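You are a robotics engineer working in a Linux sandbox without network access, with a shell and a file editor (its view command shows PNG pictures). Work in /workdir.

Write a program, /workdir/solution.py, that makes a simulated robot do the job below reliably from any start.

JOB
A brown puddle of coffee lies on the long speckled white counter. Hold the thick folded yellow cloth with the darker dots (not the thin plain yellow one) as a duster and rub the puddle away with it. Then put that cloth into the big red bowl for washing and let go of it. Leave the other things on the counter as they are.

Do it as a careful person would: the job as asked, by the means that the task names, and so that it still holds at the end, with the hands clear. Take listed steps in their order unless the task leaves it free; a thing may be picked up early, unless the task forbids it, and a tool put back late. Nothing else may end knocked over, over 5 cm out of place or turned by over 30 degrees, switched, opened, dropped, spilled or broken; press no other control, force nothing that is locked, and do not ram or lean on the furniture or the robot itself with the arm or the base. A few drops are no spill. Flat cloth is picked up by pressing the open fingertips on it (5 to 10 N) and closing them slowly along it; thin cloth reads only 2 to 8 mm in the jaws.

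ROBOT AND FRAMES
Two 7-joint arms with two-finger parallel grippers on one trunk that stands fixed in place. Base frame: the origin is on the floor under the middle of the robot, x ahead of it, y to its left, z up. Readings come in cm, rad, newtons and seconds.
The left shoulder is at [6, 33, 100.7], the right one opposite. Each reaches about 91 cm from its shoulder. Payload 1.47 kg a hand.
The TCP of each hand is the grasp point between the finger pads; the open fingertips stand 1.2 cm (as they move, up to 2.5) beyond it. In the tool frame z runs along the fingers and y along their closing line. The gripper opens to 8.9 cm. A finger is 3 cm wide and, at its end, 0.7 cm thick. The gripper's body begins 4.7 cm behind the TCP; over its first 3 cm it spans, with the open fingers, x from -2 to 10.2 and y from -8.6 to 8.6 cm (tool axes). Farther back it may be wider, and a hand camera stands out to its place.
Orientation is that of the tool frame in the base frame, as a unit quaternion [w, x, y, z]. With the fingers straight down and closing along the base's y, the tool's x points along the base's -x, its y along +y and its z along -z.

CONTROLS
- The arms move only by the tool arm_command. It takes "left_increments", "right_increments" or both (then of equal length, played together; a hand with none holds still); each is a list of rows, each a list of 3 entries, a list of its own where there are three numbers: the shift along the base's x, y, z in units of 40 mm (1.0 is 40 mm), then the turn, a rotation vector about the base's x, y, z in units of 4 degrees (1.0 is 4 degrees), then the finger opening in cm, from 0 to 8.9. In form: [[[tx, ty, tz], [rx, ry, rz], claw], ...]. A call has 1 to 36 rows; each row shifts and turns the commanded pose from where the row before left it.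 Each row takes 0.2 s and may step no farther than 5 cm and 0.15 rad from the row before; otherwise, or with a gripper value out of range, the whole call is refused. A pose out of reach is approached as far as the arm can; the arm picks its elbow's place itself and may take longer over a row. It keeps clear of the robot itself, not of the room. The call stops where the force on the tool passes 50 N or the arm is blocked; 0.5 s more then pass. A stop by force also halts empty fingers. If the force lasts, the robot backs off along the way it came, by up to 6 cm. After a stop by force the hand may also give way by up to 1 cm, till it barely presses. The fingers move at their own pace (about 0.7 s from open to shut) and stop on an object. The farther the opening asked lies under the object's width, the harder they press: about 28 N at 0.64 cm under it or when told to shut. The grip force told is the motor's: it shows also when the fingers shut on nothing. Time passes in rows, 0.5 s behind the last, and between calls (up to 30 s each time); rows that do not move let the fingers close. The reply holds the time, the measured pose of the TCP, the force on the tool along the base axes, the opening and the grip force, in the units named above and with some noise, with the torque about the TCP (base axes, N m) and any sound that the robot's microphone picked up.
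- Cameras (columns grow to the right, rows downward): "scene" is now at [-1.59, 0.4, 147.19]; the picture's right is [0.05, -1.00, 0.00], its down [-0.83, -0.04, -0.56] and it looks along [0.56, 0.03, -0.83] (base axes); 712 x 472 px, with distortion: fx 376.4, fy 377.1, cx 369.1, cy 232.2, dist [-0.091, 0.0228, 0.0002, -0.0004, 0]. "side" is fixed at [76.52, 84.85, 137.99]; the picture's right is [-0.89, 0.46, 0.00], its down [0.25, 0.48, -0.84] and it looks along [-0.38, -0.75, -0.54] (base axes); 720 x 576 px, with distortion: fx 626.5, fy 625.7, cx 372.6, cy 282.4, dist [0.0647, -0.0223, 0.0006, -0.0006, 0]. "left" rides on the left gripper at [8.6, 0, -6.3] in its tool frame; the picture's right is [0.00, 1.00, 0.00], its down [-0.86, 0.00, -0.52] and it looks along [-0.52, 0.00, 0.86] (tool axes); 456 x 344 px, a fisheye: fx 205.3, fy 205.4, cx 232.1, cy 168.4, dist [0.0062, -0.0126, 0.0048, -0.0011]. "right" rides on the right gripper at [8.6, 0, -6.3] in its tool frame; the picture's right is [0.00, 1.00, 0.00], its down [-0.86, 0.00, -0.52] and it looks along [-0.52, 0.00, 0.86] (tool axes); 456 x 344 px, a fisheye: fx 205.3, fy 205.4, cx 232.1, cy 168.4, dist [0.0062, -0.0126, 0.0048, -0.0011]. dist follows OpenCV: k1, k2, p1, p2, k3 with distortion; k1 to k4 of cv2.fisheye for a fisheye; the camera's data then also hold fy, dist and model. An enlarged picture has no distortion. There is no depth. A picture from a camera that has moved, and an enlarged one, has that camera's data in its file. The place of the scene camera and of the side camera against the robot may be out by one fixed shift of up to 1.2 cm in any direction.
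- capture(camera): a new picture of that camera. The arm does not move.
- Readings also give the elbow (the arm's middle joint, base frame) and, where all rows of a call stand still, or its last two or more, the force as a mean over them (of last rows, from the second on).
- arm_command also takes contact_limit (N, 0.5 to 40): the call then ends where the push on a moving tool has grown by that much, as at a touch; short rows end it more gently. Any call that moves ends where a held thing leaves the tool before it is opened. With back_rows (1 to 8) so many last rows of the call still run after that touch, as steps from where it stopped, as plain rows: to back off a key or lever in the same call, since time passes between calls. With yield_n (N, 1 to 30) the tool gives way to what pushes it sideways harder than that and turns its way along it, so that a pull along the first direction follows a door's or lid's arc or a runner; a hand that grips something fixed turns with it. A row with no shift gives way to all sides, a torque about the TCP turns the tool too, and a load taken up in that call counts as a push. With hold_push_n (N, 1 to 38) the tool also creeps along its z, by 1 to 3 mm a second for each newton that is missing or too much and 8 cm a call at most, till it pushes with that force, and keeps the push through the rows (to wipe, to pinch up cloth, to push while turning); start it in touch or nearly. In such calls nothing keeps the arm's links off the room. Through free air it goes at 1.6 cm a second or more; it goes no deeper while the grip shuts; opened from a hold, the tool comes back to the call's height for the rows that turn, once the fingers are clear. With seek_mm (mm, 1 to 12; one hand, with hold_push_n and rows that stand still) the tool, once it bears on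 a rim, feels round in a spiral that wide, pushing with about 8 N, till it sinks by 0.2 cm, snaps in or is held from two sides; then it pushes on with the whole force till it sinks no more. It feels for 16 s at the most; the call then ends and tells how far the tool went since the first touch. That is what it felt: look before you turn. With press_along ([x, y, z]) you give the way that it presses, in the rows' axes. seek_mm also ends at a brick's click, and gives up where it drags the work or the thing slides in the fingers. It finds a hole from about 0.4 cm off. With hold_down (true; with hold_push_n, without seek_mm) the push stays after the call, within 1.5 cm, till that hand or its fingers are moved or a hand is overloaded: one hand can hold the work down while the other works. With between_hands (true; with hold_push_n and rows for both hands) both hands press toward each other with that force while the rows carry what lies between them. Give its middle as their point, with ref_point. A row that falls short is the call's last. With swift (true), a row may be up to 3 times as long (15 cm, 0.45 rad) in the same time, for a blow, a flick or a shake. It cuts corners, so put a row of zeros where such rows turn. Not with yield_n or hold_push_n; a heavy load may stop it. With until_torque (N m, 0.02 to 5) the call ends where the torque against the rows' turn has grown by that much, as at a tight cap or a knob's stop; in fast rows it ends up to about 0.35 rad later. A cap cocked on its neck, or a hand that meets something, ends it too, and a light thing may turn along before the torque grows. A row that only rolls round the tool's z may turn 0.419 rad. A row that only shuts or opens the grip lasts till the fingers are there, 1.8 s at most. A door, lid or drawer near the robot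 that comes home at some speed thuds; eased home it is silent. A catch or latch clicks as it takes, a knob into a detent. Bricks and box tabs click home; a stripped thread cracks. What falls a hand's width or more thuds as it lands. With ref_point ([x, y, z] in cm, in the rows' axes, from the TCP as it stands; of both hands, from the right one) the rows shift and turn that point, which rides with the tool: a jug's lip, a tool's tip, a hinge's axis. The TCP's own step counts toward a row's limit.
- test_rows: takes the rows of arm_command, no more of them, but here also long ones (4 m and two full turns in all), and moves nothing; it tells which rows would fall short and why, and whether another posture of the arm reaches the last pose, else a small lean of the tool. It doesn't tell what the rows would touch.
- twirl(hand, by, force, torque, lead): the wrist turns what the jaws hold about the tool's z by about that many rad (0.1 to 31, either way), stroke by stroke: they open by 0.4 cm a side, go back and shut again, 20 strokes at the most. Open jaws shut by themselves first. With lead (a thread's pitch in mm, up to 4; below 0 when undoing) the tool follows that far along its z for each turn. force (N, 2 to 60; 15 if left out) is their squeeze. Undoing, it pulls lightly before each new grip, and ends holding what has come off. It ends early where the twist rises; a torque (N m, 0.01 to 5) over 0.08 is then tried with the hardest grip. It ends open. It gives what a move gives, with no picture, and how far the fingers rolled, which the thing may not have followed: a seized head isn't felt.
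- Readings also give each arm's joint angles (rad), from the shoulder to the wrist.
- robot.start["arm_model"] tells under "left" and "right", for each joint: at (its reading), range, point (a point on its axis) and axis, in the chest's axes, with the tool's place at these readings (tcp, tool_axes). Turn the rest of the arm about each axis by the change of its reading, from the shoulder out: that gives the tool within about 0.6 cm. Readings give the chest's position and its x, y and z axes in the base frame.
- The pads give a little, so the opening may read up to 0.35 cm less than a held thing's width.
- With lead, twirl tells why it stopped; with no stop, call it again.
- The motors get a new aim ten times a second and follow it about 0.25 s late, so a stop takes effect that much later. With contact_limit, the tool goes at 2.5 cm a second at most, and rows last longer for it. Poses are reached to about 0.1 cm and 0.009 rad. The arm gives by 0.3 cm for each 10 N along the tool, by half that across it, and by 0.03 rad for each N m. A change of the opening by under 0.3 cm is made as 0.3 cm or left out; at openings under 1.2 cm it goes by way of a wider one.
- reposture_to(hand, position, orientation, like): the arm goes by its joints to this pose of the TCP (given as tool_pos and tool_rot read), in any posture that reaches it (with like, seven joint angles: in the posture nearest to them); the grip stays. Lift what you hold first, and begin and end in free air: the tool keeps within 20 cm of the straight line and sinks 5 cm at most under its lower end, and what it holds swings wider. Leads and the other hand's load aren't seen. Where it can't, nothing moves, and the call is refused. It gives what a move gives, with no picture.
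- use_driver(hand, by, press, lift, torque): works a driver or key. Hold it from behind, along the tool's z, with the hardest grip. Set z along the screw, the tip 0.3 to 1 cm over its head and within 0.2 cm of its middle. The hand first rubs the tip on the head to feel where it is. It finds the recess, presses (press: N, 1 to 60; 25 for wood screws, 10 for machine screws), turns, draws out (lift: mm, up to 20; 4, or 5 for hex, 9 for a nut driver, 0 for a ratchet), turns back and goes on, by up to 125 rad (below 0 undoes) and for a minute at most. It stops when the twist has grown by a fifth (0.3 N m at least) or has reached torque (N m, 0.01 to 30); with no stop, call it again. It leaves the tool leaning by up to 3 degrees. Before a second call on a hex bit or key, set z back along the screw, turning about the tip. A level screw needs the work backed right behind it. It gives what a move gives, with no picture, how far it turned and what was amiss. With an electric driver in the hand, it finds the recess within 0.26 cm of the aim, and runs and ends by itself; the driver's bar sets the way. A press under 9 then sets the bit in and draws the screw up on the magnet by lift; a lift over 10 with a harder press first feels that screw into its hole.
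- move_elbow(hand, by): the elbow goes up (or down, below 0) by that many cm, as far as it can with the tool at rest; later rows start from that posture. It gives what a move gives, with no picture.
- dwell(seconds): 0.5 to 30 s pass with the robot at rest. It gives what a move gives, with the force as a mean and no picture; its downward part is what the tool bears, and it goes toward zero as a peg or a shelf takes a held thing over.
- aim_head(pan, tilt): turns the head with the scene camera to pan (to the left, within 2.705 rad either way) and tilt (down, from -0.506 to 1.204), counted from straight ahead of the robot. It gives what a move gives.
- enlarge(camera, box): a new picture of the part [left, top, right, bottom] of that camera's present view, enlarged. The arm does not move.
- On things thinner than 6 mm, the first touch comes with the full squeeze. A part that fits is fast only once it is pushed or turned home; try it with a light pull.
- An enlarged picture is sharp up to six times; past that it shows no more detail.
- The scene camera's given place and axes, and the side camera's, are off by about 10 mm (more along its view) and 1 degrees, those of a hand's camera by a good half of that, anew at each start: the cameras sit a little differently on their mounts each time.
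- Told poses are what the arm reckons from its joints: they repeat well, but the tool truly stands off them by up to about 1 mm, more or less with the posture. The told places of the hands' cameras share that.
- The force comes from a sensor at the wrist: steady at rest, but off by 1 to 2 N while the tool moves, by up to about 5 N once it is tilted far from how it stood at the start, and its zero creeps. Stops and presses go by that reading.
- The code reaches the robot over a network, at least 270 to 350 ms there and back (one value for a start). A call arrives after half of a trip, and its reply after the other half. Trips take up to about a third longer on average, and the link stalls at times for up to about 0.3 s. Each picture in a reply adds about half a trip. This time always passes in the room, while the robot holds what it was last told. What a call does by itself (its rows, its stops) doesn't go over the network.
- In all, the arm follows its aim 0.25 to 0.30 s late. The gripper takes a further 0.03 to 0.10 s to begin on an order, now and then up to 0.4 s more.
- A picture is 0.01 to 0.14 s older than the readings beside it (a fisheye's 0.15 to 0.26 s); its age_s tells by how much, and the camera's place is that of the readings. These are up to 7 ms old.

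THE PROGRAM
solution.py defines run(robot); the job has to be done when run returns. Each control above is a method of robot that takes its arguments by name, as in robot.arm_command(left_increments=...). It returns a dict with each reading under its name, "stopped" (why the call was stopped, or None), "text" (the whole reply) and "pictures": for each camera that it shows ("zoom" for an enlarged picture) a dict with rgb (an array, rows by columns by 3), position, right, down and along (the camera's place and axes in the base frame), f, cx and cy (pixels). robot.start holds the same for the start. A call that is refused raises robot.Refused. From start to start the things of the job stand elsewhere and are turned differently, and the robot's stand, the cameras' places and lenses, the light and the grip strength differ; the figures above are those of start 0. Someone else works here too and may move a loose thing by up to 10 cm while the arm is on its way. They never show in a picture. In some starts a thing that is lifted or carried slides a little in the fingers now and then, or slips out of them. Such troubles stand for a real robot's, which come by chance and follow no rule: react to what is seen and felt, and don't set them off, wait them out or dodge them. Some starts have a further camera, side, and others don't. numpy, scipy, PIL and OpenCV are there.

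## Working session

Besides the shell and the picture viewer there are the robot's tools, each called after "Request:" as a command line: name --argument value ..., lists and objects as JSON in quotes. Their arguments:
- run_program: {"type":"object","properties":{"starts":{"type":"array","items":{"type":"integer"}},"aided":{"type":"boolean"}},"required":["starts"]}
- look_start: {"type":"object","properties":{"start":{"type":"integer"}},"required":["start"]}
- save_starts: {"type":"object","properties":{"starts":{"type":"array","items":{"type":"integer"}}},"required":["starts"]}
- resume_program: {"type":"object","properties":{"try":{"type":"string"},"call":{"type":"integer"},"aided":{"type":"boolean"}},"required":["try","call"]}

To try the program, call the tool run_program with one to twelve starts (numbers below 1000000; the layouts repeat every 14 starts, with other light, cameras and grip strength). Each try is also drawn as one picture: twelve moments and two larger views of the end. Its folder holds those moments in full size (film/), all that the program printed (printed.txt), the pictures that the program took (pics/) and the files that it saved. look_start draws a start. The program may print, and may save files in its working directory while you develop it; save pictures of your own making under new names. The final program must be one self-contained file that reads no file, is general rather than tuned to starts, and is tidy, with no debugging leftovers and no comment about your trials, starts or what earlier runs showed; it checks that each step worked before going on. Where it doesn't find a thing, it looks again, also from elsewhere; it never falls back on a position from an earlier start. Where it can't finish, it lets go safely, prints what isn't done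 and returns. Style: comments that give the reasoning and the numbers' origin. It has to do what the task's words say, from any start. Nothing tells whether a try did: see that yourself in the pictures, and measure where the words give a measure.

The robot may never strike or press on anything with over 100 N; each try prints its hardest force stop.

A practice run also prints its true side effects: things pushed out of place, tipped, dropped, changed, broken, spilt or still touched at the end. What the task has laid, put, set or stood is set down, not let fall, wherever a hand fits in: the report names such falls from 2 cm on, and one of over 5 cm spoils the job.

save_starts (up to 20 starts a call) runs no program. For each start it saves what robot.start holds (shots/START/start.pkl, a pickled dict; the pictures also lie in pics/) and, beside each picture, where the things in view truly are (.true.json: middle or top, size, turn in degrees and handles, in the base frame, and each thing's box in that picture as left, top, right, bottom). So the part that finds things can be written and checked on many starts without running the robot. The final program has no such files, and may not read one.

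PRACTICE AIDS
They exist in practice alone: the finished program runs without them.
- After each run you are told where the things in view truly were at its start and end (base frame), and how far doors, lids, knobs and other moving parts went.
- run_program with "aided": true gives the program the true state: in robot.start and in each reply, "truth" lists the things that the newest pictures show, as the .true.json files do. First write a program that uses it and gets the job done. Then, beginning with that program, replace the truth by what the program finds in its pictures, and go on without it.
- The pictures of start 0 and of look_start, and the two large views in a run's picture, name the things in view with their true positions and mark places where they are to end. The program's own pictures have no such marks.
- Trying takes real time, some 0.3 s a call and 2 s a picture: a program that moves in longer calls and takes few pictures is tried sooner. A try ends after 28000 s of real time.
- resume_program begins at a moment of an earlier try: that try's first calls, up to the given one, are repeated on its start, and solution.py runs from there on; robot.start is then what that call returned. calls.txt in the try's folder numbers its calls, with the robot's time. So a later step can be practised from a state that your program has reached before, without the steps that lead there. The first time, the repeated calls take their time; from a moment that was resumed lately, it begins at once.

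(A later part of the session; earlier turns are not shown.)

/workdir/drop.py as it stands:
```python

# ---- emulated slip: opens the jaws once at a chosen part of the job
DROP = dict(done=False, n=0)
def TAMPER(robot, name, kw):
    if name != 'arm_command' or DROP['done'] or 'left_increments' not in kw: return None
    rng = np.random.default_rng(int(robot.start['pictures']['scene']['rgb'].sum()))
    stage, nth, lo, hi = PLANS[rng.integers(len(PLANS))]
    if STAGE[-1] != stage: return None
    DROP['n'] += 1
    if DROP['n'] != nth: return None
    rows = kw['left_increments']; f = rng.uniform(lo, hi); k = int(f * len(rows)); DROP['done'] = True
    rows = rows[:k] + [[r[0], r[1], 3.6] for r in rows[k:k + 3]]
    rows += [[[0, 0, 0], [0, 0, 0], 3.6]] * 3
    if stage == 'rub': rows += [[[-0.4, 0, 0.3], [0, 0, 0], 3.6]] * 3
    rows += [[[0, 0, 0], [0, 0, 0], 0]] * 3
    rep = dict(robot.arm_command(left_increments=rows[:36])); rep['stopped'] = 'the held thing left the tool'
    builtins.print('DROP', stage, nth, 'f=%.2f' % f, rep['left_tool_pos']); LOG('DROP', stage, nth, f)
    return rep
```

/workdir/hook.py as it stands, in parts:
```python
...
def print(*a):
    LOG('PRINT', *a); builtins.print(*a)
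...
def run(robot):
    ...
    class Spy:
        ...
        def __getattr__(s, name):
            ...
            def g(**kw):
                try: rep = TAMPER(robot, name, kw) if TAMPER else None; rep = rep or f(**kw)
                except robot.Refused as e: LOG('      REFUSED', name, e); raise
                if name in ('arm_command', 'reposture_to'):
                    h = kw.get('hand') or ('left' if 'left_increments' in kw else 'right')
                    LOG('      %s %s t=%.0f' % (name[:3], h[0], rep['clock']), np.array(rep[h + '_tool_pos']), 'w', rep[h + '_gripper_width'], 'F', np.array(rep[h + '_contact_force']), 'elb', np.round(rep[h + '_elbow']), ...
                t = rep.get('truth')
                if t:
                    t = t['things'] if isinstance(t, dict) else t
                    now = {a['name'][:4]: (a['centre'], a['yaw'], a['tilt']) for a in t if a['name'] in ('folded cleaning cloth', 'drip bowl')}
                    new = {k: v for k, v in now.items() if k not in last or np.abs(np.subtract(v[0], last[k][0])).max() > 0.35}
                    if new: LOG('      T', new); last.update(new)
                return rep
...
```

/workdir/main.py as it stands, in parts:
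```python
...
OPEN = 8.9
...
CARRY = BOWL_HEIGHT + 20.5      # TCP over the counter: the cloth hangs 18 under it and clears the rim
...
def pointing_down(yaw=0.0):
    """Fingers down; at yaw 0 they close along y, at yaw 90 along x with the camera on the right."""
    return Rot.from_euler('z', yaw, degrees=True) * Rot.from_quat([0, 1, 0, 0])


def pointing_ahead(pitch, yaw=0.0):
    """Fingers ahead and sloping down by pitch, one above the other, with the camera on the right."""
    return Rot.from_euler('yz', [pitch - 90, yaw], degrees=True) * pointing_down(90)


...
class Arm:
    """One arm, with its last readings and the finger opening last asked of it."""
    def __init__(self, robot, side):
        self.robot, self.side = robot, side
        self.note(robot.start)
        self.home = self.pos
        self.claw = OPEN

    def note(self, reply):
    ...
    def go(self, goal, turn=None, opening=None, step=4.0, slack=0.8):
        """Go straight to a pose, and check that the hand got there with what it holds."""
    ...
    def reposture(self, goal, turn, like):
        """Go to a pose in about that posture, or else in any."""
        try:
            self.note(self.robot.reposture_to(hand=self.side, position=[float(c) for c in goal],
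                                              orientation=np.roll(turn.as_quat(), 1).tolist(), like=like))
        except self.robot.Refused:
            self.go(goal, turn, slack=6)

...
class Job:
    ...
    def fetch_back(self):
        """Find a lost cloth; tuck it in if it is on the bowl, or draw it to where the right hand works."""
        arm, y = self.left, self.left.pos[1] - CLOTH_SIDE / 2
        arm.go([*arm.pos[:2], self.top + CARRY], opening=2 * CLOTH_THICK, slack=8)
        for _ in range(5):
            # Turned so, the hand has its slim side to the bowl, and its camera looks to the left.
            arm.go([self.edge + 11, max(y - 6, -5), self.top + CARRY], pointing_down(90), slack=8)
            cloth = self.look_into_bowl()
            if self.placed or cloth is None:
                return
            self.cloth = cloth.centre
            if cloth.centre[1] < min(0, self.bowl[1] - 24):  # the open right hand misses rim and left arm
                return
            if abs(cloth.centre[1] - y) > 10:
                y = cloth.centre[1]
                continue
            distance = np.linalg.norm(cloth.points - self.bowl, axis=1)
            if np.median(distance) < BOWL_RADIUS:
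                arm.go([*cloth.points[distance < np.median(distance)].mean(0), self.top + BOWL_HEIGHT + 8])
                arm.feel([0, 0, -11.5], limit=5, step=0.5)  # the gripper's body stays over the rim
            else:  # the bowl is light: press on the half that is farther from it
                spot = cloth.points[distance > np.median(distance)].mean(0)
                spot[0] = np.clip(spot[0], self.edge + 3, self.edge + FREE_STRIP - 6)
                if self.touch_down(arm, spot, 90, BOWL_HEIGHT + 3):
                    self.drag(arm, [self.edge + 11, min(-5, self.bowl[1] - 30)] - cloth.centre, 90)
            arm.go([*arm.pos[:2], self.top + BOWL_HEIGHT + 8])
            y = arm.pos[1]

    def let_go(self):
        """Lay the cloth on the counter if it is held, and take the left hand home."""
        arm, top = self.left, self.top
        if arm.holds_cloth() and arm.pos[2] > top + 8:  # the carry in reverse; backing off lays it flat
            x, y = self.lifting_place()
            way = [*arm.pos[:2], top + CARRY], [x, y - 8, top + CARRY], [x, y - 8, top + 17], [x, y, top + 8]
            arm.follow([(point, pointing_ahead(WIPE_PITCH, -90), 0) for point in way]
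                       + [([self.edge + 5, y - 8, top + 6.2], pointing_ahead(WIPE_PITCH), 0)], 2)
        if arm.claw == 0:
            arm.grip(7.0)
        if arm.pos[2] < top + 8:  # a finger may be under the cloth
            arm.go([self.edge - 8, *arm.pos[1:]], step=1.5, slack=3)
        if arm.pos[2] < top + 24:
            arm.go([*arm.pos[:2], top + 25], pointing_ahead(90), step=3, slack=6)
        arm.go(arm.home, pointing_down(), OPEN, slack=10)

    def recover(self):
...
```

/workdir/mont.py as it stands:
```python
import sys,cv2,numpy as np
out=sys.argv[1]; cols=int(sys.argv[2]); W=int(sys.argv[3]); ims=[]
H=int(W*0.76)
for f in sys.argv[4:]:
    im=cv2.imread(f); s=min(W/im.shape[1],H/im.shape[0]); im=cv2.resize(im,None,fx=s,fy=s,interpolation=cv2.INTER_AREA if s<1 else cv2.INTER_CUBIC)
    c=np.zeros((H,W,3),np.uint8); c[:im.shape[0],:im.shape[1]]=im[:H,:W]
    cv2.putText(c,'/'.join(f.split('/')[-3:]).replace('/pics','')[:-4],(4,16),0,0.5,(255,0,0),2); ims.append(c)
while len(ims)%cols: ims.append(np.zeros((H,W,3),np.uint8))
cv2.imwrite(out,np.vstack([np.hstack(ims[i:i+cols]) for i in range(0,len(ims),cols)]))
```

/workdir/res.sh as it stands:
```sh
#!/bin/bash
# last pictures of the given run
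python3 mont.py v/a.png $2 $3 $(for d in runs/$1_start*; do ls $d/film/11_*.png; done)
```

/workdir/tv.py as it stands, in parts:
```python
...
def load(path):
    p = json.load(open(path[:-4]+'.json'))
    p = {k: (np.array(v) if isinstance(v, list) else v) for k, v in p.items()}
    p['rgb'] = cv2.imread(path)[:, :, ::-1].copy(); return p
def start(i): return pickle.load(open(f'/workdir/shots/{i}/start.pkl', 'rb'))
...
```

```bash
cd /workdir && cp main.py main_v4.py && python3 - <<'E'
s=open('main.py').read()
s=s.replace("""        self.home = self.pos
        self.claw = OPEN
""","""        self.home, self.home_posture = self.pos, robot.start[side + '_joint angles']
        self.claw = OPEN
""")
s=s.replace("""        arm.go(arm.home, pointing_down(), OPEN, slack=10)
""","""        arm.reposture(arm.home, pointing_down(), arm.home_posture)  # an elbow that has drifted costs reach
""")
s=s.replace("""            # Turned so, the hand has its slim side to the bowl, and its camera looks to the left.
            arm.go([self.edge + 11, max(y - 6, -5), self.top + CARRY], pointing_down(90), slack=8)
""","""            # Turned so, the hand has its slim side to the bowl, and its camera looks to the left.
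            # Any higher or farther right, the arm would be at full stretch.
            arm.go([self.edge + 11, max(y - 6, -5), self.top + 23], pointing_down(90), slack=8)
""")
open('main.py','w').write(s)
h=open('hook.py').read()
h=h.replace("*([np.array(rep[h + '_joint angles'])] if h == 'right' else [])","np.array(rep[h + '_joint angles'])")
open('hook.py','w').write(h)
E
diff main_v4.py main.py
(cat main.py hook.py drop.py; echo "PLANS=[('put_in_bowl',3,0.3,0.95),('put_in_bowl',4,0.2,0.6),('put_in_bowl',4,0.55,0.8),('put_in_bowl',2,0.4,0.9)]") > solution.py
```

```text
237c237
<         self.home = self.pos
---
>         self.home, self.home_posture = self.pos, robot.start[side + '_joint angles']
568c568,569
<             arm.go([self.edge + 11, max(y - 6, -5), self.top + CARRY], pointing_down(90), slack=8)
---
>             # Any higher or farther right, the arm would be at full stretch.
>             arm.go([self.edge + 11, max(y - 6, -5), self.top + 23], pointing_down(90), slack=8)
604c605
<         arm.go(arm.home, pointing_down(), OPEN, slack=10)
---
>         arm.reposture(arm.home, pointing_down(), arm.home_posture)  # an elbow that has drifted costs reach
```

Request:
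run_program --starts '[2006,4008,4,18,4003,4007]' --aided true

```text
start 2006: the program ran to its end; ended at 186 s after 83 calls; force stops 0; side effects: none; picture: runs/035_start2006/film.png
truly, at the start (base frame, cm): folded cleaning cloth middle [55.1, -28.9, 81.0], turned -2.0 degrees; drip bowl middle [55.9, 30.0, 84.5], turned -89.0 degrees
truly, at the end (base frame, cm): folded cleaning cloth middle [56.7, 28.9, 83.7], turned -174.0 degrees; drip bowl middle [56.0, 29.0, 84.5], turned -90.0 degrees; comb middle [76.0, -46.5, 80.2], turned -92.0 degrees; bangle middle [77.0, -28.8, 80.8], turned 180.0 degrees; toothbrush middle [82.8, -39.6, 80.8], turned -88.0 degrees; folded glasses middle [79.0, -18.0, 82.1], turned -100.0 degrees; ultraviolet steriliser start button middle [92.9, -37.5, 83.3], slid to -0.0 (shut 0.0, open 0.3); wax warmer dial middle [88.4, -57.0, 84.5], turned to -0.0 degrees (shut 0.0, open 180.0); fabric plasters box middle [75.1, -6.9, 85.0], turned -89.0 degrees; ultrasonic cleaner start button middle [90.3, -14.5, 85.5], slid to -0.0 (shut 0.0, open 0.3); wax pot middle [79.5, -68.5, 83.1], turned -90.0 degrees; wax pot handle middle [84.7, -68.5, 85.6], turned to -90.0 degrees (shut -90.0, open 90.0); ultraviolet steriliser lid middle [100.7, -34.0, 86.3], turned to -0.0 degrees (shut 0.0, open 105.0); ultraviolet steriliser middle [98.9, -34.0, 82.3], turned -90.0 degrees
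truly, parts that move: ultrasonic cleaner start button slides from 0 (shut) to 3 (open) mm: -0 at the start, -0 to -0 on the way, -0 at the end; wax warmer dial turns from 0 (shut) to 180 (open) degrees: -0 at the start, -0 to -0 on the way, -0 at the end; counter top middle drawer slides from 0 (shut) to 550 (open) mm: 0 at the start, 0 to 0 on the way, 0 at the end; counter top right drawer slides from 0 (shut) to 550 (open) mm: 0 at the start, 0 to 0 on the way, 0 at the end; ultraviolet steriliser start button slides from 0 (shut) to 3 (open) mm: -0 at the start, -0 to -0 on the way, -0 at the end; electric toothbrush button slides from 0 (shut) to 3 (open) mm: -0 at the start, -0 to -0 on the way, -0 at the end; wax pot handle turns from -90 (shut) to 90 (open) degrees: -90 at the start, -90 to -90 on the way, -90 at the end; ultraviolet steriliser lid turns from 0 (shut) to 105 (open) degrees: -0 at the start, -0 to -0 on the way, -0 at the end
DROP put_in_bowl 3 f=0.71 [57.57, -6.09, 109.74]
Setback: the cloth is not in the fingers.

start 4008: the program ran to its end; ended at 186 s after 82 calls; force stops 0; side effects: none; picture: runs/035_start4008/film.png
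truly, at the start (base frame, cm): folded cleaning cloth middle [55.1, -28.9, 81.0], turned -2.0 degrees; drip bowl middle [55.9, 30.0, 84.5], turned -89.0 degrees
truly, at the end (base frame, cm): folded cleaning cloth middle [57.1, 29.6, 83.5], turned -169.0 degrees; drip bowl middle [55.9, 29.8, 84.5], turned -89.0 degrees; comb middle [76.0, -46.5, 80.2], turned -92.0 degrees; bangle middle [77.0, -28.8, 80.8], turned 180.0 degrees; toothbrush middle [82.8, -39.6, 80.8], turned -88.0 degrees; folded glasses middle [79.0, -18.0, 82.1], turned -100.0 degrees; ultraviolet steriliser start button middle [92.9, -37.5, 83.3], slid to -0.0 (shut 0.0, open 0.3); wax warmer dial middle [88.4, -57.0, 84.5], turned to -0.0 degrees (shut 0.0, open 180.0); fabric plasters box middle [75.1, -6.9, 85.0], turned -89.0 degrees; wax pot middle [79.5, -68.5, 83.1], turned -90.0 degrees; ultrasonic cleaner start button middle [90.3, -14.5, 85.5], slid to -0.0 (shut 0.0, open 0.3); wax pot handle middle [84.7, -68.5, 85.6], turned to -90.0 degrees (shut -90.0, open 90.0); ultraviolet steriliser lid middle [100.7, -34.0, 86.3], turned to -0.0 degrees (shut 0.0, open 105.0); ultraviolet steriliser middle [98.9, -34.0, 82.3], turned -90.0 degrees
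truly, parts that move: ultrasonic cleaner start button slides from 0 (shut) to 3 (open) mm: -0 at the start, -0 to -0 on the way, -0 at the end; counter top middle drawer slides from 0 (shut) to 550 (open) mm: 0 at the start, 0 to 0 on the way, 0 at the end; wax warmer dial turns from 0 (shut) to 180 (open) degrees: -0 at the start, -0 to -0 on the way, -0 at the end; counter top right drawer slides from 0 (shut) to 550 (open) mm: 0 at the start, 0 to 0 on the way, 0 at the end; electric toothbrush button slides from 0 (shut) to 3 (open) mm: -0 at the start, -0 to -0 on the way, -0 at the end; wax pot handle turns from -90 (shut) to 90 (open) degrees: -90 at the start, -90 to -90 on the way, -90 at the end; ultraviolet steriliser lid turns from 0 (shut) to 105 (open) degrees: -0 at the start, -0 to -0 on the way, -0 at the end; ultraviolet steriliser start button slides from 0 (shut) to 3 (open) mm: -0 at the start, -0 to -0 on the way, -0 at the end
DROP put_in_bowl 2 f=0.58 [56.69, -8.18, 89.3]
Setback: the cloth is not in the fingers.

start 4: the program ran to its end; ended at 214 s after 99 calls; force stops 0; side effects: none; picture: runs/035_start4/film.png
truly, at the start (base frame, cm): folded cleaning cloth middle [55.1, -28.9, 81.0], turned -2.0 degrees; drip bowl middle [55.9, 30.0, 84.5], turned -89.0 degrees
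truly, at the end (base frame, cm): folded cleaning cloth middle [57.5, 29.4, 83.5], turned 179.0 degrees; drip bowl middle [56.5, 29.1, 84.5], turned -92.0 degrees; comb middle [76.0, -46.5, 80.2], turned -92.0 degrees; bangle middle [77.0, -28.8, 80.8], turned 180.0 degrees; toothbrush middle [82.8, -39.6, 80.8], turned -88.0 degrees; folded glasses middle [79.0, -18.0, 82.1], turned -100.0 degrees; ultraviolet steriliser start button middle [92.9, -37.5, 83.3], slid to -0.0 (shut 0.0, open 0.3); wax warmer dial middle [88.4, -57.0, 84.5], turned to -0.0 degrees (shut 0.0, open 180.0); fabric plasters box middle [75.1, -6.9, 85.0], turned -89.0 degrees; ultrasonic cleaner start button middle [90.3, -14.5, 85.5], slid to -0.0 (shut 0.0, open 0.3); wax pot middle [79.5, -68.5, 83.1], turned -90.0 degrees; wax pot handle middle [84.7, -68.5, 85.6], turned to -90.0 degrees (shut -90.0, open 90.0); ultraviolet steriliser lid middle [100.7, -34.0, 86.3], turned to -0.0 degrees (shut 0.0, open 105.0)
truly, parts that move: ultraviolet steriliser start button slides from 0 (shut) to 3 (open) mm: -0 at the start, -0 to -0 on the way, -0 at the end; ultrasonic cleaner start button slides from 0 (shut) to 3 (open) mm: -0 at the start, -0 to -0 on the way, -0 at the end; wax warmer dial turns from 0 (shut) to 180 (open) degrees: -0 at the start, -0 to -0 on the way, -0 at the end; counter top middle drawer slides from 0 (shut) to 550 (open) mm: 0 at the start, 0 to 0 on the way, 0 at the end; counter top right drawer slides from 0 (shut) to 550 (open) mm: 0 at the start, 0 to 0 on the way, 0 at the end; electric toothbrush button slides from 0 (shut) to 3 (open) mm: -0 at the start, -0 to -0 on the way, -0 at the end; wax pot handle turns from -90 (shut) to 90 (open) degrees: -90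 at the start, -90 to -90 on the way, -90 at the end; ultraviolet steriliser lid turns from 0 (shut) to 105 (open) degrees: -0 at the start, -0 to -0 on the way, -0 at the end
DROP put_in_bowl 4 f=0.22 [57.12, 8.12, 109.56]
Setback: the cloth is not in the fingers.

start 18: the program ran to its end; ended at 192 s after 83 calls; force stops 0; side effects: none; picture: runs/035_start18/film.png
truly, at the start (base frame, cm): folded cleaning cloth middle [55.1, -28.9, 81.0], turned -2.0 degrees; drip bowl middle [55.9, 30.0, 84.5], turned -89.0 degrees
truly, at the end (base frame, cm): folded cleaning cloth middle [56.2, 29.2, 84.3], turned -178.0 degrees; drip bowl middle [56.4, 29.4, 84.5], turned -94.0 degrees; comb middle [76.0, -46.5, 80.2], turned -92.0 degrees; bangle middle [77.0, -28.8, 80.8], turned 180.0 degrees; toothbrush middle [82.8, -39.6, 80.8], turned -88.0 degrees; folded glasses middle [79.0, -18.0, 82.1], turned -100.0 degrees; ultraviolet steriliser start button middle [92.9, -37.5, 83.3], slid to -0.0 (shut 0.0, open 0.3); wax warmer dial middle [88.4, -57.0, 84.5], turned to -0.0 degrees (shut 0.0, open 180.0); fabric plasters box middle [75.1, -6.9, 85.0], turned -89.0 degrees; wax pot middle [79.5, -68.5, 83.1], turned -90.0 degrees; ultrasonic cleaner start button middle [90.3, -14.5, 85.5], slid to -0.0 (shut 0.0, open 0.3); wax pot handle middle [84.7, -68.5, 85.6], turned to -90.0 degrees (shut -90.0, open 90.0); ultraviolet steriliser lid middle [100.7, -34.0, 86.3], turned to -0.0 degrees (shut 0.0, open 105.0)
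truly, parts that move: wax warmer dial turns from 0 (shut) to 180 (open) degrees: -0 at the start, -0 to -0 on the way, -0 at the end; ultrasonic cleaner start button slides from 0 (shut) to 3 (open) mm: -0 at the start, -0 to -0 on the way, -0 at the end; counter top middle drawer slides from 0 (shut) to 550 (open) mm: 0 at the start, 0 to 0 on the way, 0 at the end; counter top right drawer slides from 0 (shut) to 550 (open) mm: 0 at the start, 0 to 0 on the way, 0 at the end; electric toothbrush button slides from 0 (shut) to 3 (open) mm: -0 at the start, -0 to -0 on the way, -0 at the end; wax pot handle turns from -90 (shut) to 90 (open) degrees: -90 at the start, -90 to -90 on the way, -90 at the end; ultraviolet steriliser lid turns from 0 (shut) to 105 (open) degrees: -0 at the start, -0 to -0 on the way, -0 at the end; ultraviolet steriliser start button slides from 0 (shut) to 3 (open) mm: -0 at the start, -0 to -0 on the way, -0 at the end
DROP put_in_bowl 3 f=0.91 [57.09, -7.01, 109.6]
Setback: the cloth is not in the fingers.

start 4003: the program ran to its end; ended at 179 s after 82 calls; force stops 0; side effects: none; picture: runs/035_start4003/film.png
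truly, at the start (base frame, cm): folded cleaning cloth middle [48.7, -32.5, 81.0], turned -6.0 degrees; drip bowl middle [54.0, 18.0, 84.5], turned 180.0 degrees; worn toothbrush head middle [75.8, 8.0, 99.2], turned -90.0 degrees
truly, at the end (base frame, cm): folded cleaning cloth middle [55.7, 16.7, 83.4], turned -173.0 degrees; drip bowl middle [54.5, 17.0, 84.5], turned 177.0 degrees; comb middle [71.0, -51.5, 80.2], turned -92.0 degrees; bangle middle [72.0, -33.8, 80.8], turned 180.0 degrees; toothbrush middle [77.8, -44.6, 80.8], turned -88.0 degrees; folded glasses middle [74.0, -23.0, 82.1], turned -100.0 degrees; ultraviolet steriliser start button middle [87.9, -42.5, 83.3], slid to -0.0 (shut 0.0, open 0.3); wax warmer dial middle [83.4, -62.0, 84.5], turned to -0.0 degrees (shut 0.0, open 180.0); fabric plasters box middle [70.1, -11.9, 85.0], turned -89.0 degrees; wax pot middle [74.5, -73.5, 83.1], turned -90.0 degrees; ultrasonic cleaner start button middle [85.3, -19.5, 85.5], slid to -0.0 (shut 0.0, open 0.3); worn toothbrush head middle [75.8, 8.0, 99.2], turned -90.0 degrees; ultraviolet steriliser lid middle [95.7, -39.0, 86.3], turned to -0.0 degrees (shut 0.0, open 105.0)
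truly, parts that move: ultrasonic cleaner start button slides from 0 (shut) to 3 (open) mm: -0 at the start, -0 to -0 on the way, -0 at the end; counter top middle drawer slides from 0 (shut) to 550 (open) mm: 0 at the start, 0 to 0 on the way, 0 at the end; electric toothbrush button slides from 0 (shut) to 3 (open) mm: -0 at the start, -0 to -0 on the way, -0 at the end; wax warmer dial turns from 0 (shut) to 180 (open) degrees: -0 at the start, -0 to -0 on the way, -0 at the end; wax pot handle turns from -90 (shut) to 90 (open) degrees: -90 at the start, -90 to -90 on the way, -90 at the end; ultraviolet steriliser lid turns from 0 (shut) to 105 (open) degrees: -0 at the start, -0 to -0 on the way, -0 at the end; ultraviolet steriliser start button slides from 0 (shut) to 3 (open) mm: -0 at the start, -0 to -0 on the way, -0 at the end; powder compact lid turns from 0 (shut) to 115 (open) degrees: -0 at the start, -0 to -0 on the way, -0 at the end
DROP put_in_bowl 2 f=0.79 [52.16, -10.67, 90.24]
Setback: the cloth is not in the fingers.

start 4007: the program ran to its end; ended at 217 s after 99 calls; force stops 0; side effects: none; picture: runs/035_start4007/film.png
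truly, at the start (base frame, cm): folded cleaning cloth middle [49.3, -20.3, 81.0], turned -48.0 degrees; drip bowl middle [49.7, 36.6, 84.5], turned -3.0 degrees; worn toothbrush head middle [70.8, 13.0, 99.2], turned -90.0 degrees; fabric plasters box middle [65.1, -6.9, 85.0], turned -89.0 degrees
truly, at the end (base frame, cm): folded cleaning cloth middle [49.9, 36.3, 85.1], turned 92.0 degrees; drip bowl middle [49.9, 36.3, 84.5], turned -4.0 degrees; comb middle [66.0, -46.5, 80.2], turned -92.0 degrees; bangle middle [67.0, -28.8, 80.8], turned 180.0 degrees; toothbrush middle [72.8, -39.6, 80.8], turned -88.0 degrees; folded glasses middle [69.0, -18.0, 82.1], turned -100.0 degrees; ultraviolet steriliser start button middle [82.9, -37.5, 83.3], slid to -0.0 (shut 0.0, open 0.3); wax warmer dial middle [78.4, -57.0, 84.5], turned to -0.0 degrees (shut 0.0, open 180.0); fabric plasters box middle [65.1, -6.9, 85.0], turned -89.0 degrees; worn toothbrush head middle [70.8, 13.0, 99.2], turned -90.0 degrees; wax pot middle [69.5, -68.5, 83.1], turned -90.0 degrees; ultrasonic cleaner start button middle [80.3, -14.5, 85.5], slid to -0.0 (shut 0.0, open 0.3); wax pot handle middle [74.7, -68.5, 85.6], turned to -90.0 degrees (shut -90.0, open 90.0); ultraviolet steriliser lid middle [90.7, -34.0, 86.3], turned to -0.0 degrees (shut 0.0, open 105.0); ultraviolet steriliser middle [88.9, -34.0, 82.3], turned -90.0 degrees
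truly, parts that move: ultrasonic cleaner start button slides from 0 (shut) to 3 (open) mm: -0 at the start, -0 to -0 on the way, -0 at the end; ultraviolet steriliser start button slides from 0 (shut) to 3 (open) mm: -0 at the start, -0 to -0 on the way, -0 at the end; counter top middle drawer slides from 0 (shut) to 550 (open) mm: 0 at the start, 0 to 0 on the way, 0 at the end; electric toothbrush button slides from 0 (shut) to 3 (open) mm: -0 at the start, -0 to -0 on the way, -0 at the end; ultrasonic cleaner lid turns from 0 (shut) to 105 (open) degrees: -0 at the start, -0 to -0 on the way, -0 at the end; wax warmer dial turns from 0 (shut) to 180 (open) degrees: -0 at the start, -0 to -0 on the way, -0 at the end; wax pot handle turns from -90 (shut) to 90 (open) degrees: -90 at the start, -90 to -90 on the way, -90 at the end; ultraviolet steriliser lid turns from 0 (shut) to 105 (open) degrees: -0 at the start, -0 to -0 on the way, -0 at the end
DROP put_in_bowl 4 f=0.25 [47.84, 11.42, 109.57]
Setback: the cloth is not in the fingers.
```

```bash
cd /workdir && for s in 4008 4 4007; do echo == $s; grep -E "(arm|rep) l|^[a-z]|DROP" runs/035_start$s/log.txt | sed -E 's/F \[[^]]*\]//' | cut -c1-150 | awk '/put_in_bowl/{f=1} f' | grep -v -E "^(look_at|touch_down|drag|check_cloth|lifting)" | head -48; done
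```

```text
== 4008
put_in_bowl top 80.06910723774101
      arm l t=89 [ 50.91 -17.1   86.67] w 2.04  elb [ 19.  17. 122.] [ 0.86  0.61  0.09  1.6  -0.73  0.74 -0.14] 
DROP put_in_bowl 2 0.5838178153574907
      arm l t=94 [56.69 -8.18 89.3 ] w 0.0  elb [ 27.  32. 122.] [-0.17  0.67  0.91  1.83 -0.39  0.47 -1.99] the held thing left the tool
      arm l t=95 [56.69 -8.18 89.29] w 0.0  elb [ 27.  32. 122.] [-0.17  0.67  0.91  1.83 -0.39  0.47 -1.99] 
recover top 80.06910723774101
fetch_back top 80.06910723774101
      arm l t=98 [ 56.65  -8.09 109.71] w 4.04  elb [ 22.  32. 126.] [-0.26  0.48  1.11  1.5  -0.22  0.95 -2.02] 
      arm l t=101 [ 57.14  -5.09 103.15] w 4.04  elb [ 26.  23. 120.] [ 0.31  0.7   0.63  0.96 -0.39  1.57 -0.76] 
look_into_bowl top 80.06910723774101
let_go top 80.06910723774101
      arm l t=103 [ 57.18  -5.05 105.05] w 4.04  elb [ 27.  22. 119.] [ 0.36  0.74  0.61  0.83 -0.4   1.67 -0.78] 
      rep l t=106 [ 35.63  16.29 120.07] w 4.04  elb [  6.  42. 129.] [ 1.28 -0.44 -0.51  1.71 -0.22  1.81 -2.39] 
slide_cloth_to_edge top 80.06910723774101
grip_cloth top 80.06910723774101
      arm l t=133 [ 40.99  -2.68 105.05] w 7.05  elb [ 11.  27. 129.] [ 1.14  0.07 -0.35  1.72  0.02  1.36 -0.8 ] 
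      arm l t=136 [ 37.96 -13.72  97.12] w 7.05  elb [  9.  26. 130.] [ 1.28  0.07 -0.2   2.13 -0.9   0.63 -0.07] 
      arm l t=138 [ 39.1  -16.65  81.34] w 7.05  elb [ 10.  14. 123.] [ 1.47  0.54 -0.32  2.06 -1.75  0.66  0.96] 
      arm l t=140 [ 44.   -16.64  81.31] w 7.05  elb [ 11.  12. 121.] [ 1.4   0.66 -0.29  1.86 -1.42  0.78  0.78] 
      arm l t=143 [ 46.23 -16.69  81.39] w 7.05  elb [ 12.  11. 120.] [ 1.38  0.68 -0.33  1.83 -1.42  0.73  0.76] stopped in row 10 (left hand): the f
      arm l t=146 [ 45.29 -16.61  83.66] w 2.04  elb [ 11.  12. 122.] [ 1.4   0.62 -0.32  1.86 -1.41  0.77  0.74] 
      arm l t=148 [ 45.24 -16.65  83.68] w 2.04  elb [ 11.  12. 122.] [ 1.4   0.62 -0.32  1.86 -1.41  0.77  0.74] 
put_in_bowl top 80.06910723774101
      arm l t=151 [ 50.85 -16.63  87.  ] w 2.04  elb [ 18.  16. 122.] [ 0.93  0.59 -0.01  1.62 -0.64  0.72 -0.18] 
      arm l t=155 [57.95 -5.71 90.22] w 2.04  elb [ 29.  35. 120.] [-0.29  0.78  1.03  1.7  -0.29  0.7  -2.47] 
      arm l t=158 [ 57.99  -5.64 109.54] w 2.0  elb [ 26.  33. 123.] [-0.27  0.63  1.14  1.32 -0.18  1.16 -2.42] 
      arm l t=162 [ 58.04  29.71 109.69] w 2.0  elb [ 16.  48. 124.] [-1.26  0.65  1.54  1.55 -0.14  1.43 -2.91] 
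lower_into_bowl top 80.06910723774101
      arm l t=163 [ 55.59  32.75 109.72] w 2.0  elb [ 14.  52. 122.] [-1.41  0.76  1.71  1.62 -0.25  1.47 -2.87] 
      arm l t=165 [ 55.81  33.19 107.63] w 2.0  elb [ 14.  53. 122.] [-1.42  0.8   1.7   1.66 -0.29  1.44 -2.86] 
      arm l t=172 [55.75 33.23 94.1 ] w 2.0  elb [ 14.  56. 117.] [-1.43  0.97  1.57  1.93 -0.48  1.17 -2.86] 
      arm l t=174 [55.75 33.22 91.32] w 2.0  elb [ 15.  57. 116.] [-1.42  1.    1.51  1.97 -0.52  1.12 -2.88] stopped in row 7 (left hand): the force 
      arm l t=176 [55.77 33.26 91.33] w 3.96  elb [ 15.  57. 116.] [-1.42  0.99  1.51  1.96 -0.52  1.12 -2.88] 
      arm l t=179 [ 55.8   37.21 103.31] w 3.96  elb [ 14.  55. 119.] [-1.45  0.91  1.67  1.71 -0.4   1.43 -2.9 ] 
      arm l t=180 [ 55.79  34.83 109.65] w 3.96  elb [ 15.  53. 121.] [-1.4   0.84  1.73  1.58 -0.34  1.53 -2.84] 
look_into_bowl top 80.06910723774101
withdraw top 80.06910723774101
let_go top 80.06910723774101
      rep l t=185 [ 35.56  16.28 120.05] w 3.96  elb [  6.  42. 129.] [ 1.27 -0.44 -0.51  1.72 -0.22  1.81 -2.39] 
== 4
put_in_bowl top 80.05910723774102
      arm l t=87 [ 50.1  -17.54  86.54] w 2.04  elb [ 21.  18. 122.] [ 0.72  0.62  0.29  1.6  -0.86  0.79 -0.06] 
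      arm l t=91 [57.24 -5.95 90.13] w 2.0  elb [ 30.  37. 118.] [-0.38  0.89  1.17  1.72 -0.52  0.73 -2.31] 
      arm l t=94 [ 57.3   -5.94 109.59] w 2.0  elb [ 27.  35. 122.] [-0.33  0.73  1.32  1.33 -0.36  1.19 -2.31] 
DROP put_in_bowl 4 0.2173022905455258
      arm l t=97 [ 57.12   8.12 109.56] w 0.0  elb [ 22.  44. 123.] [-0.86  0.69  1.57  1.59 -0.28  1.22 -2.49] the held thing left the tool
      arm l t=99 [ 57.12   8.12 109.56] w 0.0  elb [ 22.  44. 123.] [-0.86  0.69  1.57  1.59 -0.28  1.22 -2.49] 
recover top 80.05910723774102
fetch_back top 80.05910723774102
      arm l t=101 [ 57.14   8.15 109.69] w 3.96  elb [ 22.  44. 123.] [-0.85  0.69  1.57  1.59 -0.28  1.22 -2.49] 
      arm l t=105 [ 56.21  -5.06 103.05] w 3.96  elb [ 27.  25. 120.] [ 0.22  0.72  0.8   1.01 -0.49  1.59 -0.7 ] 
look_into_bowl top 80.05910723774102
      arm l t=107 [57.34  0.86 94.05] w 3.96  elb [ 26.  30. 122.] [-0.04  0.63  0.84  1.45 -0.48  1.27 -0.73] 
      arm l t=108 [57.38  0.82 92.27] w 3.96  elb [ 27.  30. 122.] [-0.04  0.65  0.83  1.48 -0.5   1.23 -0.72] 
      arm l t=115 [57.37  0.84 84.44] w 3.96  elb [ 28.  30. 120.] [-0.02  0.73  0.76  1.57 -0.56  1.06 -0.68] stopped in row 28 (left hand): the forc
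      arm l t=118 [56.61 -8.6  84.43] w 4.0  elb [ 30.  23. 116.] [ 0.25  0.89  0.7   1.26 -0.58  1.19 -0.59] 
      arm l t=119 [56.61 -8.56 96.77] w 3.96  elb [ 28.  23. 118.] [ 0.3   0.81  0.72  1.02 -0.5   1.48 -0.66] 
      arm l t=121 [ 56.26  -5.01 103.11] w 3.96  elb [ 26.  24. 121.] [ 0.24  0.69  0.74  1.03 -0.45  1.56 -0.71] 
look_into_bowl top 80.05910723774102
let_go top 80.05910723774102
      arm l t=122 [ 56.19  -4.95 105.03] w 3.96  elb [ 26.  23. 120.] [ 0.28  0.72  0.73  0.91 -0.45  1.65 -0.73] 
      rep l t=126 [ 36.24  14.67 118.09] w 3.96  elb [  3.  38. 130.] [ 0.8  -0.35 -0.19  1.77 -0.07  1.72 -2.53] 
slide_cloth_to_edge top 80.05910723774102
grip_cloth top 80.05910723774102
      arm l t=164 [ 40.19  -2.53 105.04] w 7.08  elb [ 11.  28. 130.] [ 0.74  0.04  0.06  1.75 -0.    1.35 -0.76] 
      arm l t=166 [ 37.09 -13.52  97.03] w 7.08  elb [  9.  27. 130.] [ 0.89  0.06  0.22  2.14 -0.93  0.66 -0.04] 
      arm l t=168 [ 38.36 -16.6   81.32] w 7.08  elb [ 14.  16. 124.] [ 1.09  0.51  0.13  2.08 -1.83  0.86  0.92] 
      arm l t=171 [ 43.26 -16.46  81.34] w 7.08  elb [ 16.  14. 121.] [ 1.07  0.63  0.13  1.88 -1.58  0.98  0.81] 
      arm l t=174 [ 46.27 -16.47  81.36] w 7.08  elb [ 17.  14. 121.] [ 1.03  0.66  0.1   1.83 -1.6   0.94  0.78] stopped in row 13 (left hand): the f
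      arm l t=177 [ 45.28 -16.56  83.65] w 2.04  elb [ 16.  15. 122.] [ 1.03  0.6   0.12  1.86 -1.57  0.95  0.75] 
      arm l t=178 [ 45.27 -16.57  83.66] w 2.04  elb [ 16.  15. 122.] [ 1.03  0.6   0.12  1.86 -1.57  0.95  0.75] stopped in row 1 (left hand): the he
put_in_bowl top 80.05910723774102
      arm l t=181 [ 50.16 -16.52  87.09] w 2.04  elb [ 21.  19. 122.] [ 0.68  0.59  0.32  1.64 -0.89  0.8  -0.04] 
      arm l t=185 [57.17 -5.84 90.06] w 2.04  elb [ 30.  38. 117.] [-0.38  0.91  1.18  1.71 -0.54  0.75 -2.3 ] 
      arm l t=187 [ 56.98  -6.07 109.59] w 2.04  elb [ 27.  35. 122.] [-0.34  0.73  1.34  1.34 -0.38  1.19 -2.3 ] 
      arm l t=191 [ 57.18  28.82 109.64] w 2.04  elb [ 17.  52. 121.] [-1.28  0.82  1.71  1.59 -0.33  1.46 -2.75] 
lower_into_bowl top 80.05910723774102
      arm l t=192 [ 55.37  31.8  109.64] w 2.04  elb [ 15.  53. 121.] [-1.39  0.83  1.76  1.64 -0.33  1.48 -2.79] 
      arm l t=195 [ 56.03  32.04 107.65] w 2.04  elb [ 15.  53. 121.] [-1.38  0.85  1.73  1.66 -0.35  1.45 -2.8 ] 
      arm l t=201 [56.04 32.02 94.12] w 2.04  elb [ 15.  56. 117.] [-1.41  0.97  1.57  1.93 -0.49  1.16 -2.84] 
      arm l t=203 [56.05 31.98 90.74] w 2.04  elb [ 16.  56. 116.] [-1.39  0.99  1.5   1.97 -0.53  1.1  -2.84] 
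      arm l t=205 [56.05 31.98 90.74] w 4.0  elb [ 16.  56. 116.] [-1.39  0.99  1.5   1.97 -0.53  1.1  -2.84] 
      arm l t=208 [ 56.    35.91 102.72] w 4.0  elb [ 14.  55. 119.] [-1.44  0.92  1.67  1.73 -0.41  1.4  -2.87] 
      arm l t=209 [ 56.02  33.58 109.66] w 4.0  elb [ 15.  53. 121.] [-1.37  0.84  1.74  1.58 -0.34  1.51 -2.81] 
look_into_bowl top 80.05910723774102
withdraw top 80.05910723774102
let_go top 80.05910723774102
      rep l t=213 [ 36.21  14.69 118.13] w 4.0  elb [  3.  38. 130.] [ 0.81 -0.35 -0.19  1.77 -0.07  1.72 -2.52] 
== 4007
put_in_bowl top 80.06910723774101
      arm l t=86 [ 40.68 -17.05  86.57] w 2.04  elb [ 17.  19. 125.] [ 0.78  0.47  0.35  1.83 -0.89  0.82  0.11] 
      arm l t=90 [47.78 -5.53 90.14] w 2.04  elb [ 26.  39. 122.] [-0.56  0.69  1.29  2.09 -0.44  0.55 -2.24] 
      arm l t=92 [ 47.71  -5.43 109.64] w 2.04  elb [ 21.  40. 125.] [-0.73  0.58  1.66  1.76 -0.28  1.02 -2.22] 
DROP put_in_bowl 4 0.2502692010403351
      arm l t=96 [ 47.84  11.42 109.57] w 0.0  elb [ 16.  51. 123.] [-1.31  0.8   1.99  1.98 -0.35  1.18 -2.37] the held thing left the tool
      arm l t=98 [ 47.84  11.42 109.57] w 0.0  elb [ 16.  51. 123.] [-1.31  0.8   1.99  1.98 -0.35  1.18 -2.37] 
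recover top 80.06910723774101
fetch_back top 80.06910723774101
      arm l t=100 [ 47.83  11.41 109.69] w 4.03  elb [ 16.  50. 123.] [-1.31  0.79  2.    1.98 -0.33  1.18 -2.38] 
      arm l t=104 [ 46.87  -2.81 103.09] w 4.03  elb [ 10.  18. 126.] [-1.49 -0.45  1.96  1.56  0.43  1.42 -1.13] 
look_into_bowl top 80.06910723774101
      arm l t=106 [48.33  2.56 94.04] w 4.03  elb [ 10.  18. 126.] [-1.47 -0.45  1.94  1.86  0.46  1.15 -1.27] 
      arm l t=107 [48.41  2.56 92.18] w 4.03  elb [ 10.  17. 126.] [-1.49 -0.47  1.96  1.89  0.48  1.11 -1.29] 
      arm l t=113 [48.32  2.58 84.45] w 4.03  elb [ 11.  15. 124.] [-1.59 -0.58  2.1   1.97  0.61  0.95 -1.37] stopped in row 28 (left hand): the forc
      arm l t=117 [46.66 -8.69 84.44] w 4.03  elb [ 11.  11. 120.] [-1.59 -0.74  2.2   1.69  0.67  1.06 -1.19] 
      arm l t=119 [46.57 -8.75 96.82] w 4.03  elb [ 10.  14. 123.] [-1.55 -0.62  2.07  1.52  0.55  1.33 -1.11] 
      arm l t=120 [ 46.79  -4.97 102.99] w 4.03  elb [ 10.  17. 125.] [-1.54 -0.5   2.01  1.49  0.46  1.44 -1.11] 
look_into_bowl top 80.06910723774101
let_go top 80.06910723774101
      arm l t=122 [ 46.78  -4.93 105.04] w 4.03  elb [ 10.  17. 126.] [-1.55 -0.49  2.    1.44  0.45  1.49 -1.11] 
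      rep l t=126 [ 34.98  17.61 120.78] w 4.03  elb [  5.  42. 129.] [ 1.15 -0.44 -0.43  1.71 -0.19  1.84 -2.44] 
slide_cloth_to_edge top 80.06910723774101
grip_cloth top 80.06910723774101
      arm l t=164 [ 30.76  -2.49 105.1 ] w 7.03  elb [  6.  33. 131.] [ 0.99 -0.16 -0.02  1.97 -0.    1.33 -0.6 ] 
      arm l t=167 [ 27.74 -13.72  97.08] w 7.03  elb [  7.  29. 130.] [ 1.04 -0.04  0.28  2.23 -0.9   0.78  0.1 ] 
      arm l t=169 [ 28.96 -16.72  81.39] w 7.03  elb [ 11.  16. 125.] [ 1.22  0.46  0.22  2.17 -1.69  1.    0.95] 
      arm l t=171 [ 33.84 -16.5   81.28] w 7.03  elb [ 12.  14. 122.] [ 1.19  0.57  0.2   1.98 -1.48  1.12  0.88] 
      arm l t=174 [ 36.23 -16.56  81.37] w 7.03  elb [ 13.  14. 122.] [ 1.16  0.58  0.18  1.96 -1.51  1.08  0.86] stopped in row 10 (left hand): the f
      arm l t=177 [ 35.22 -16.59  83.61] w 2.04  elb [ 13.  15. 123.] [ 1.17  0.53  0.2   1.98 -1.47  1.1   0.84] 
      arm l t=179 [ 35.2  -16.57  83.6 ] w 2.04  elb [ 13.  15. 123.] [ 1.17  0.53  0.2   1.98 -1.47  1.1   0.84] 
put_in_bowl top 80.06910723774101
      arm l t=182 [ 40.71 -16.64  87.1 ] w 2.04  elb [ 17.  20. 125.] [ 0.81  0.44  0.32  1.85 -0.88  0.81  0.12] 
      arm l t=186 [47.74 -5.31 90.1 ] w 2.04  elb [ 25.  39. 123.] [-0.55  0.67  1.28  2.09 -0.39  0.55 -2.29] 
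      arm l t=189 [ 47.68  -5.46 109.6 ] w 2.04  elb [ 21.  39. 126.] [-0.73  0.54  1.63  1.76 -0.21  1.02 -2.27] 
      arm l t=193 [ 47.72  35.32 109.57] w 2.04  elb [  8.  57. 118.] [-1.68  1.    2.    1.87 -0.4   1.55 -2.73] 
lower_into_bowl top 80.06910723774101
      arm l t=194 [ 49.96  38.45 109.68] w 2.04  elb [ 10.  57. 118.] [-1.61  0.99  1.93  1.73 -0.43  1.6  -2.79] 
      arm l t=196 [ 50.61  39.18 107.65] w 2.04  elb [ 10.  57. 118.] [-1.61  1.01  1.89  1.75 -0.45  1.58 -2.81] 
      arm l t=203 [50.66 39.18 94.21] w 2.04  elb [  9.  60. 114.] [-1.66  1.14  1.71  2.02 -0.63  1.32 -2.84] 
      arm l t=205 [50.59 39.14 90.68] w 2.04  elb [  9.  60. 112.] [-1.66  1.17  1.64  2.07 -0.68  1.26 -2.85] 
      arm l t=207 [50.6  39.16 90.71] w 4.0  elb [  9.  60. 113.] [-1.66  1.17  1.64  2.07 -0.68  1.26 -2.85] 
      arm l t=210 [ 50.64  43.08 102.73] w 4.0  elb [  9.  58. 116.] [-1.65  1.07  1.81  1.8  -0.52  1.54 -2.89] 
      arm l t=211 [ 50.57  40.72 109.66] w 4.0  elb [ 10.  57. 118.] [-1.6   0.99  1.9   1.67 -0.44  1.64 -2.83] 
look_into_bowl top 80.06910723774101
withdraw top 80.06910723774101
let_go top 80.06910723774101
      rep l t=216 [ 35.01  17.58 120.82] w 4.0  elb [  5.  42. 129.] [ 1.15 -0.45 -0.43  1.71 -0.19  1.83 -2.44] 
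```

```bash
cd /workdir && ./res.sh 035 3 600
```

```text
(no output)
```

View /workdir/v/a.png

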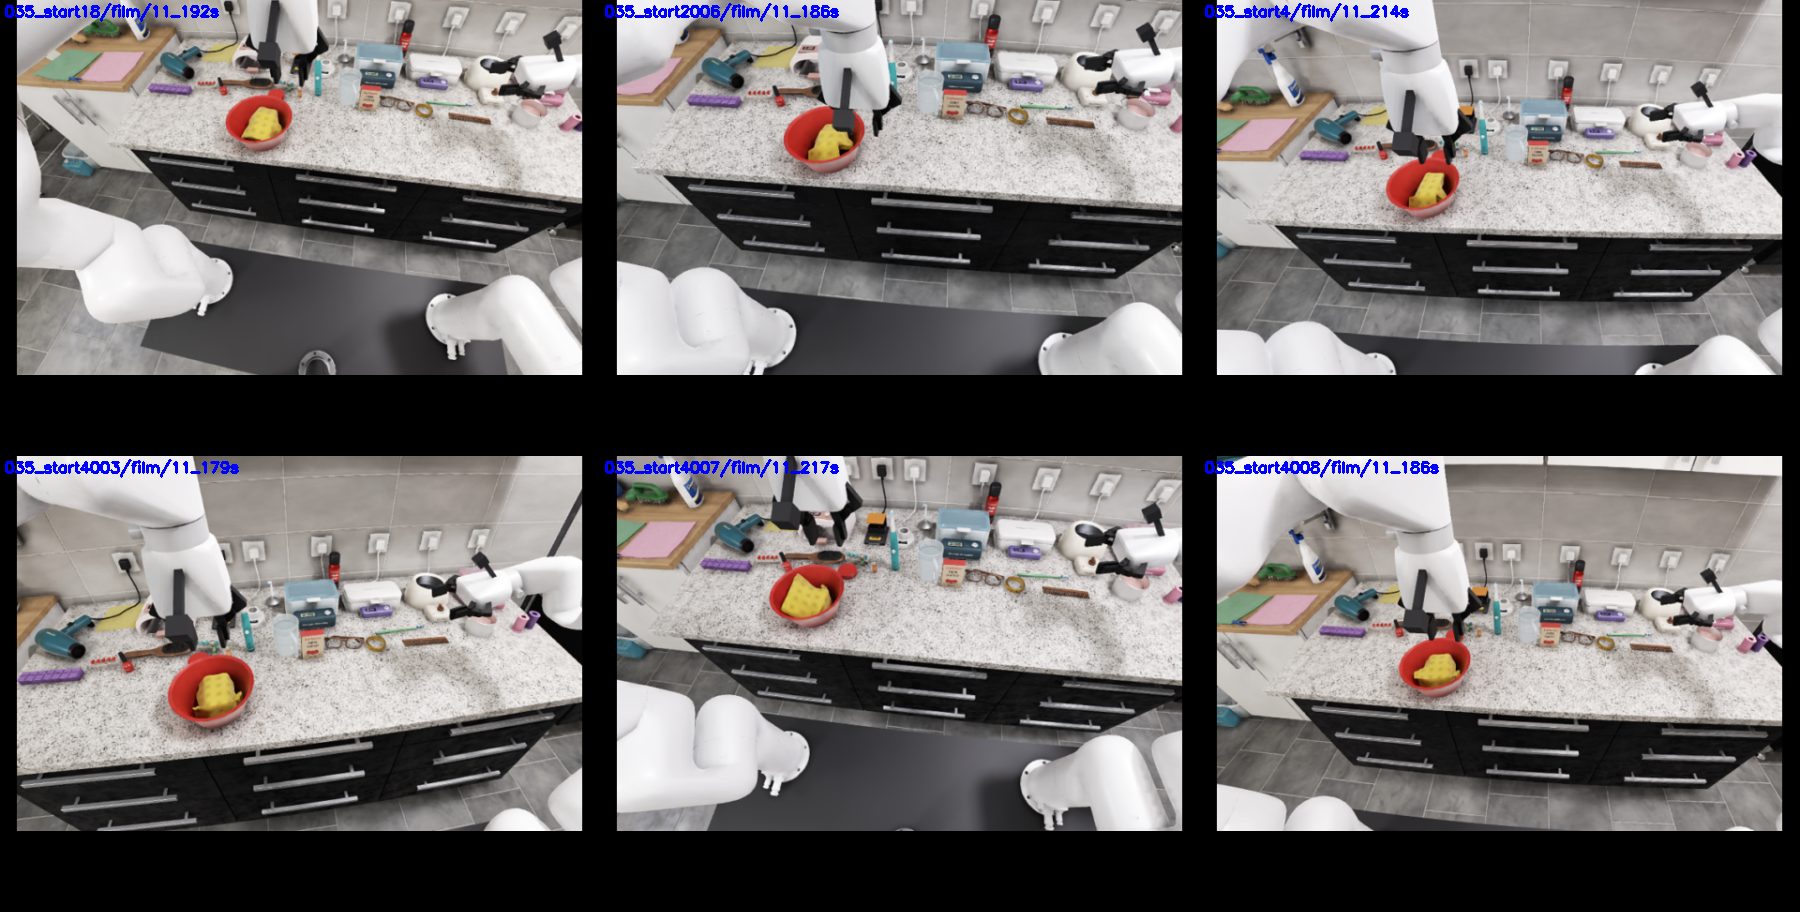

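```bash
cd /workdir && python3 - <<'E'
import json,glob
for i in range(14):
    b=None
    for f in glob.glob(f'shots/{i}/pics/*.true.json'):
        t=json.load(open(f)); t=t['things'] if isinstance(t,dict) else t
        for a in t:
            if a['name']=='drip bowl': b=a['centre']
            if a['name']=='folded cleaning cloth': c=a['centre']
    print(i,b,c)
E
grep -n "" runs/035_start4008/calls.txt | sed -n 66,82p; grep -n "" runs/035_start4007/calls.txt | sed -n 83,99p
```

```text
0 [51.1, 35.8, 84.5] [52.3, -37.7, 81.0]
1 [50.6, 39.3, 84.5] [52.3, -37.0, 81.0]
2 [51.0, 29.1, 84.5] [54.8, -23.3, 81.0]
3 [49.7, 36.6, 84.5] [49.3, -20.3, 81.0]
4 [55.9, 30.0, 84.5] [55.1, -28.9, 81.0]
5 [45.5, 29.6, 84.5] [51.1, -20.1, 81.0]
6 [53.0, 21.0, 84.5] [50.6, -48.3, 81.0]
7 [52.0, 25.8, 84.5] [51.2, -28.6, 81.0]
8 [45.2, 21.5, 84.5] [44.5, -40.6, 81.0]
9 [51.4, 40.6, 84.5] [53.5, -52.5, 81.0]
10 [53.8, 28.2, 84.5] [49.5, -26.7, 81.0]
11 [52.0, 36.5, 84.5] [53.0, -39.0, 81.0]
12 [49.0, 23.0, 84.5] [44.6, -27.2, 81.0]
13 [54.0, 18.0, 84.5] [48.7, -32.5, 81.0]
66:66 151.0 s arm_command
67:67 154.7 s arm_command
68:68 157.6 s arm_command
69:69 161.5 s arm_command
70:70 162.8 s arm_command
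71:71 163.2 s capture
72:72 163.7 s capture
73:73 165.2 s arm_command
74:74 171.5 s arm_command
75:75 174.0 s arm_command
76:76 174.3 s capture
77:77 176.2 s arm_command
78:78 178.9 s arm_command
79:79 180.2 s arm_command
80:80 180.6 s capture
81:81 184.8 s reposture_to
82:82 185.9 s arm_command
83:83 181.9 s arm_command
84:84 185.7 s arm_command
85:85 188.6 s arm_command
86:86 192.9 s arm_command
87:87 194.2 s arm_command
88:88 194.5 s capture
89:89 195.1 s capture
90:90 196.5 s arm_command
91:91 202.8 s arm_command
92:92 205.3 s arm_command
93:93 205.6 s capture
94:94 207.4 s arm_command
95:95 210.1 s arm_command
96:96 211.4 s arm_command
97:97 211.7 s capture
98:98 216.0 s reposture_to
99:99 217.1 s arm_command
```

```bash
cd /workdir && cat main.py > solution.py && cat >> solution.py <<'E'

def run(robot):
    np.set_printoptions(precision=2, suppress=True, linewidth=200)
    arm = Arm(robot, 'left'); arm.claw = 0
    x0, y0, z0 = arm.pos
    want = pointing_ahead(60, -90)
    for p in ([x0, 45, z0], [x0, 54, z0], [x0 - 12, 52, z0], [x0 - 14, 40, z0], [x0 - 14, 20, z0], [x0 + 6, 20, z0], [x0 + 8, 35, z0], [x0 + 6, 48, z0], [x0, y0, z0]):
        try: arm.go(p, want, step=2.5)
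        except Setback as e: print(e)
        r = robot.dwell(seconds=0.5)
        print(np.array(p), arm.pos, 'err deg %.1f' % np.degrees((arm.rot * want.inv()).magnitude()), np.array(r['left_joint angles']), np.round(r['left_elbow']))
E
```

```text
(no output)
```

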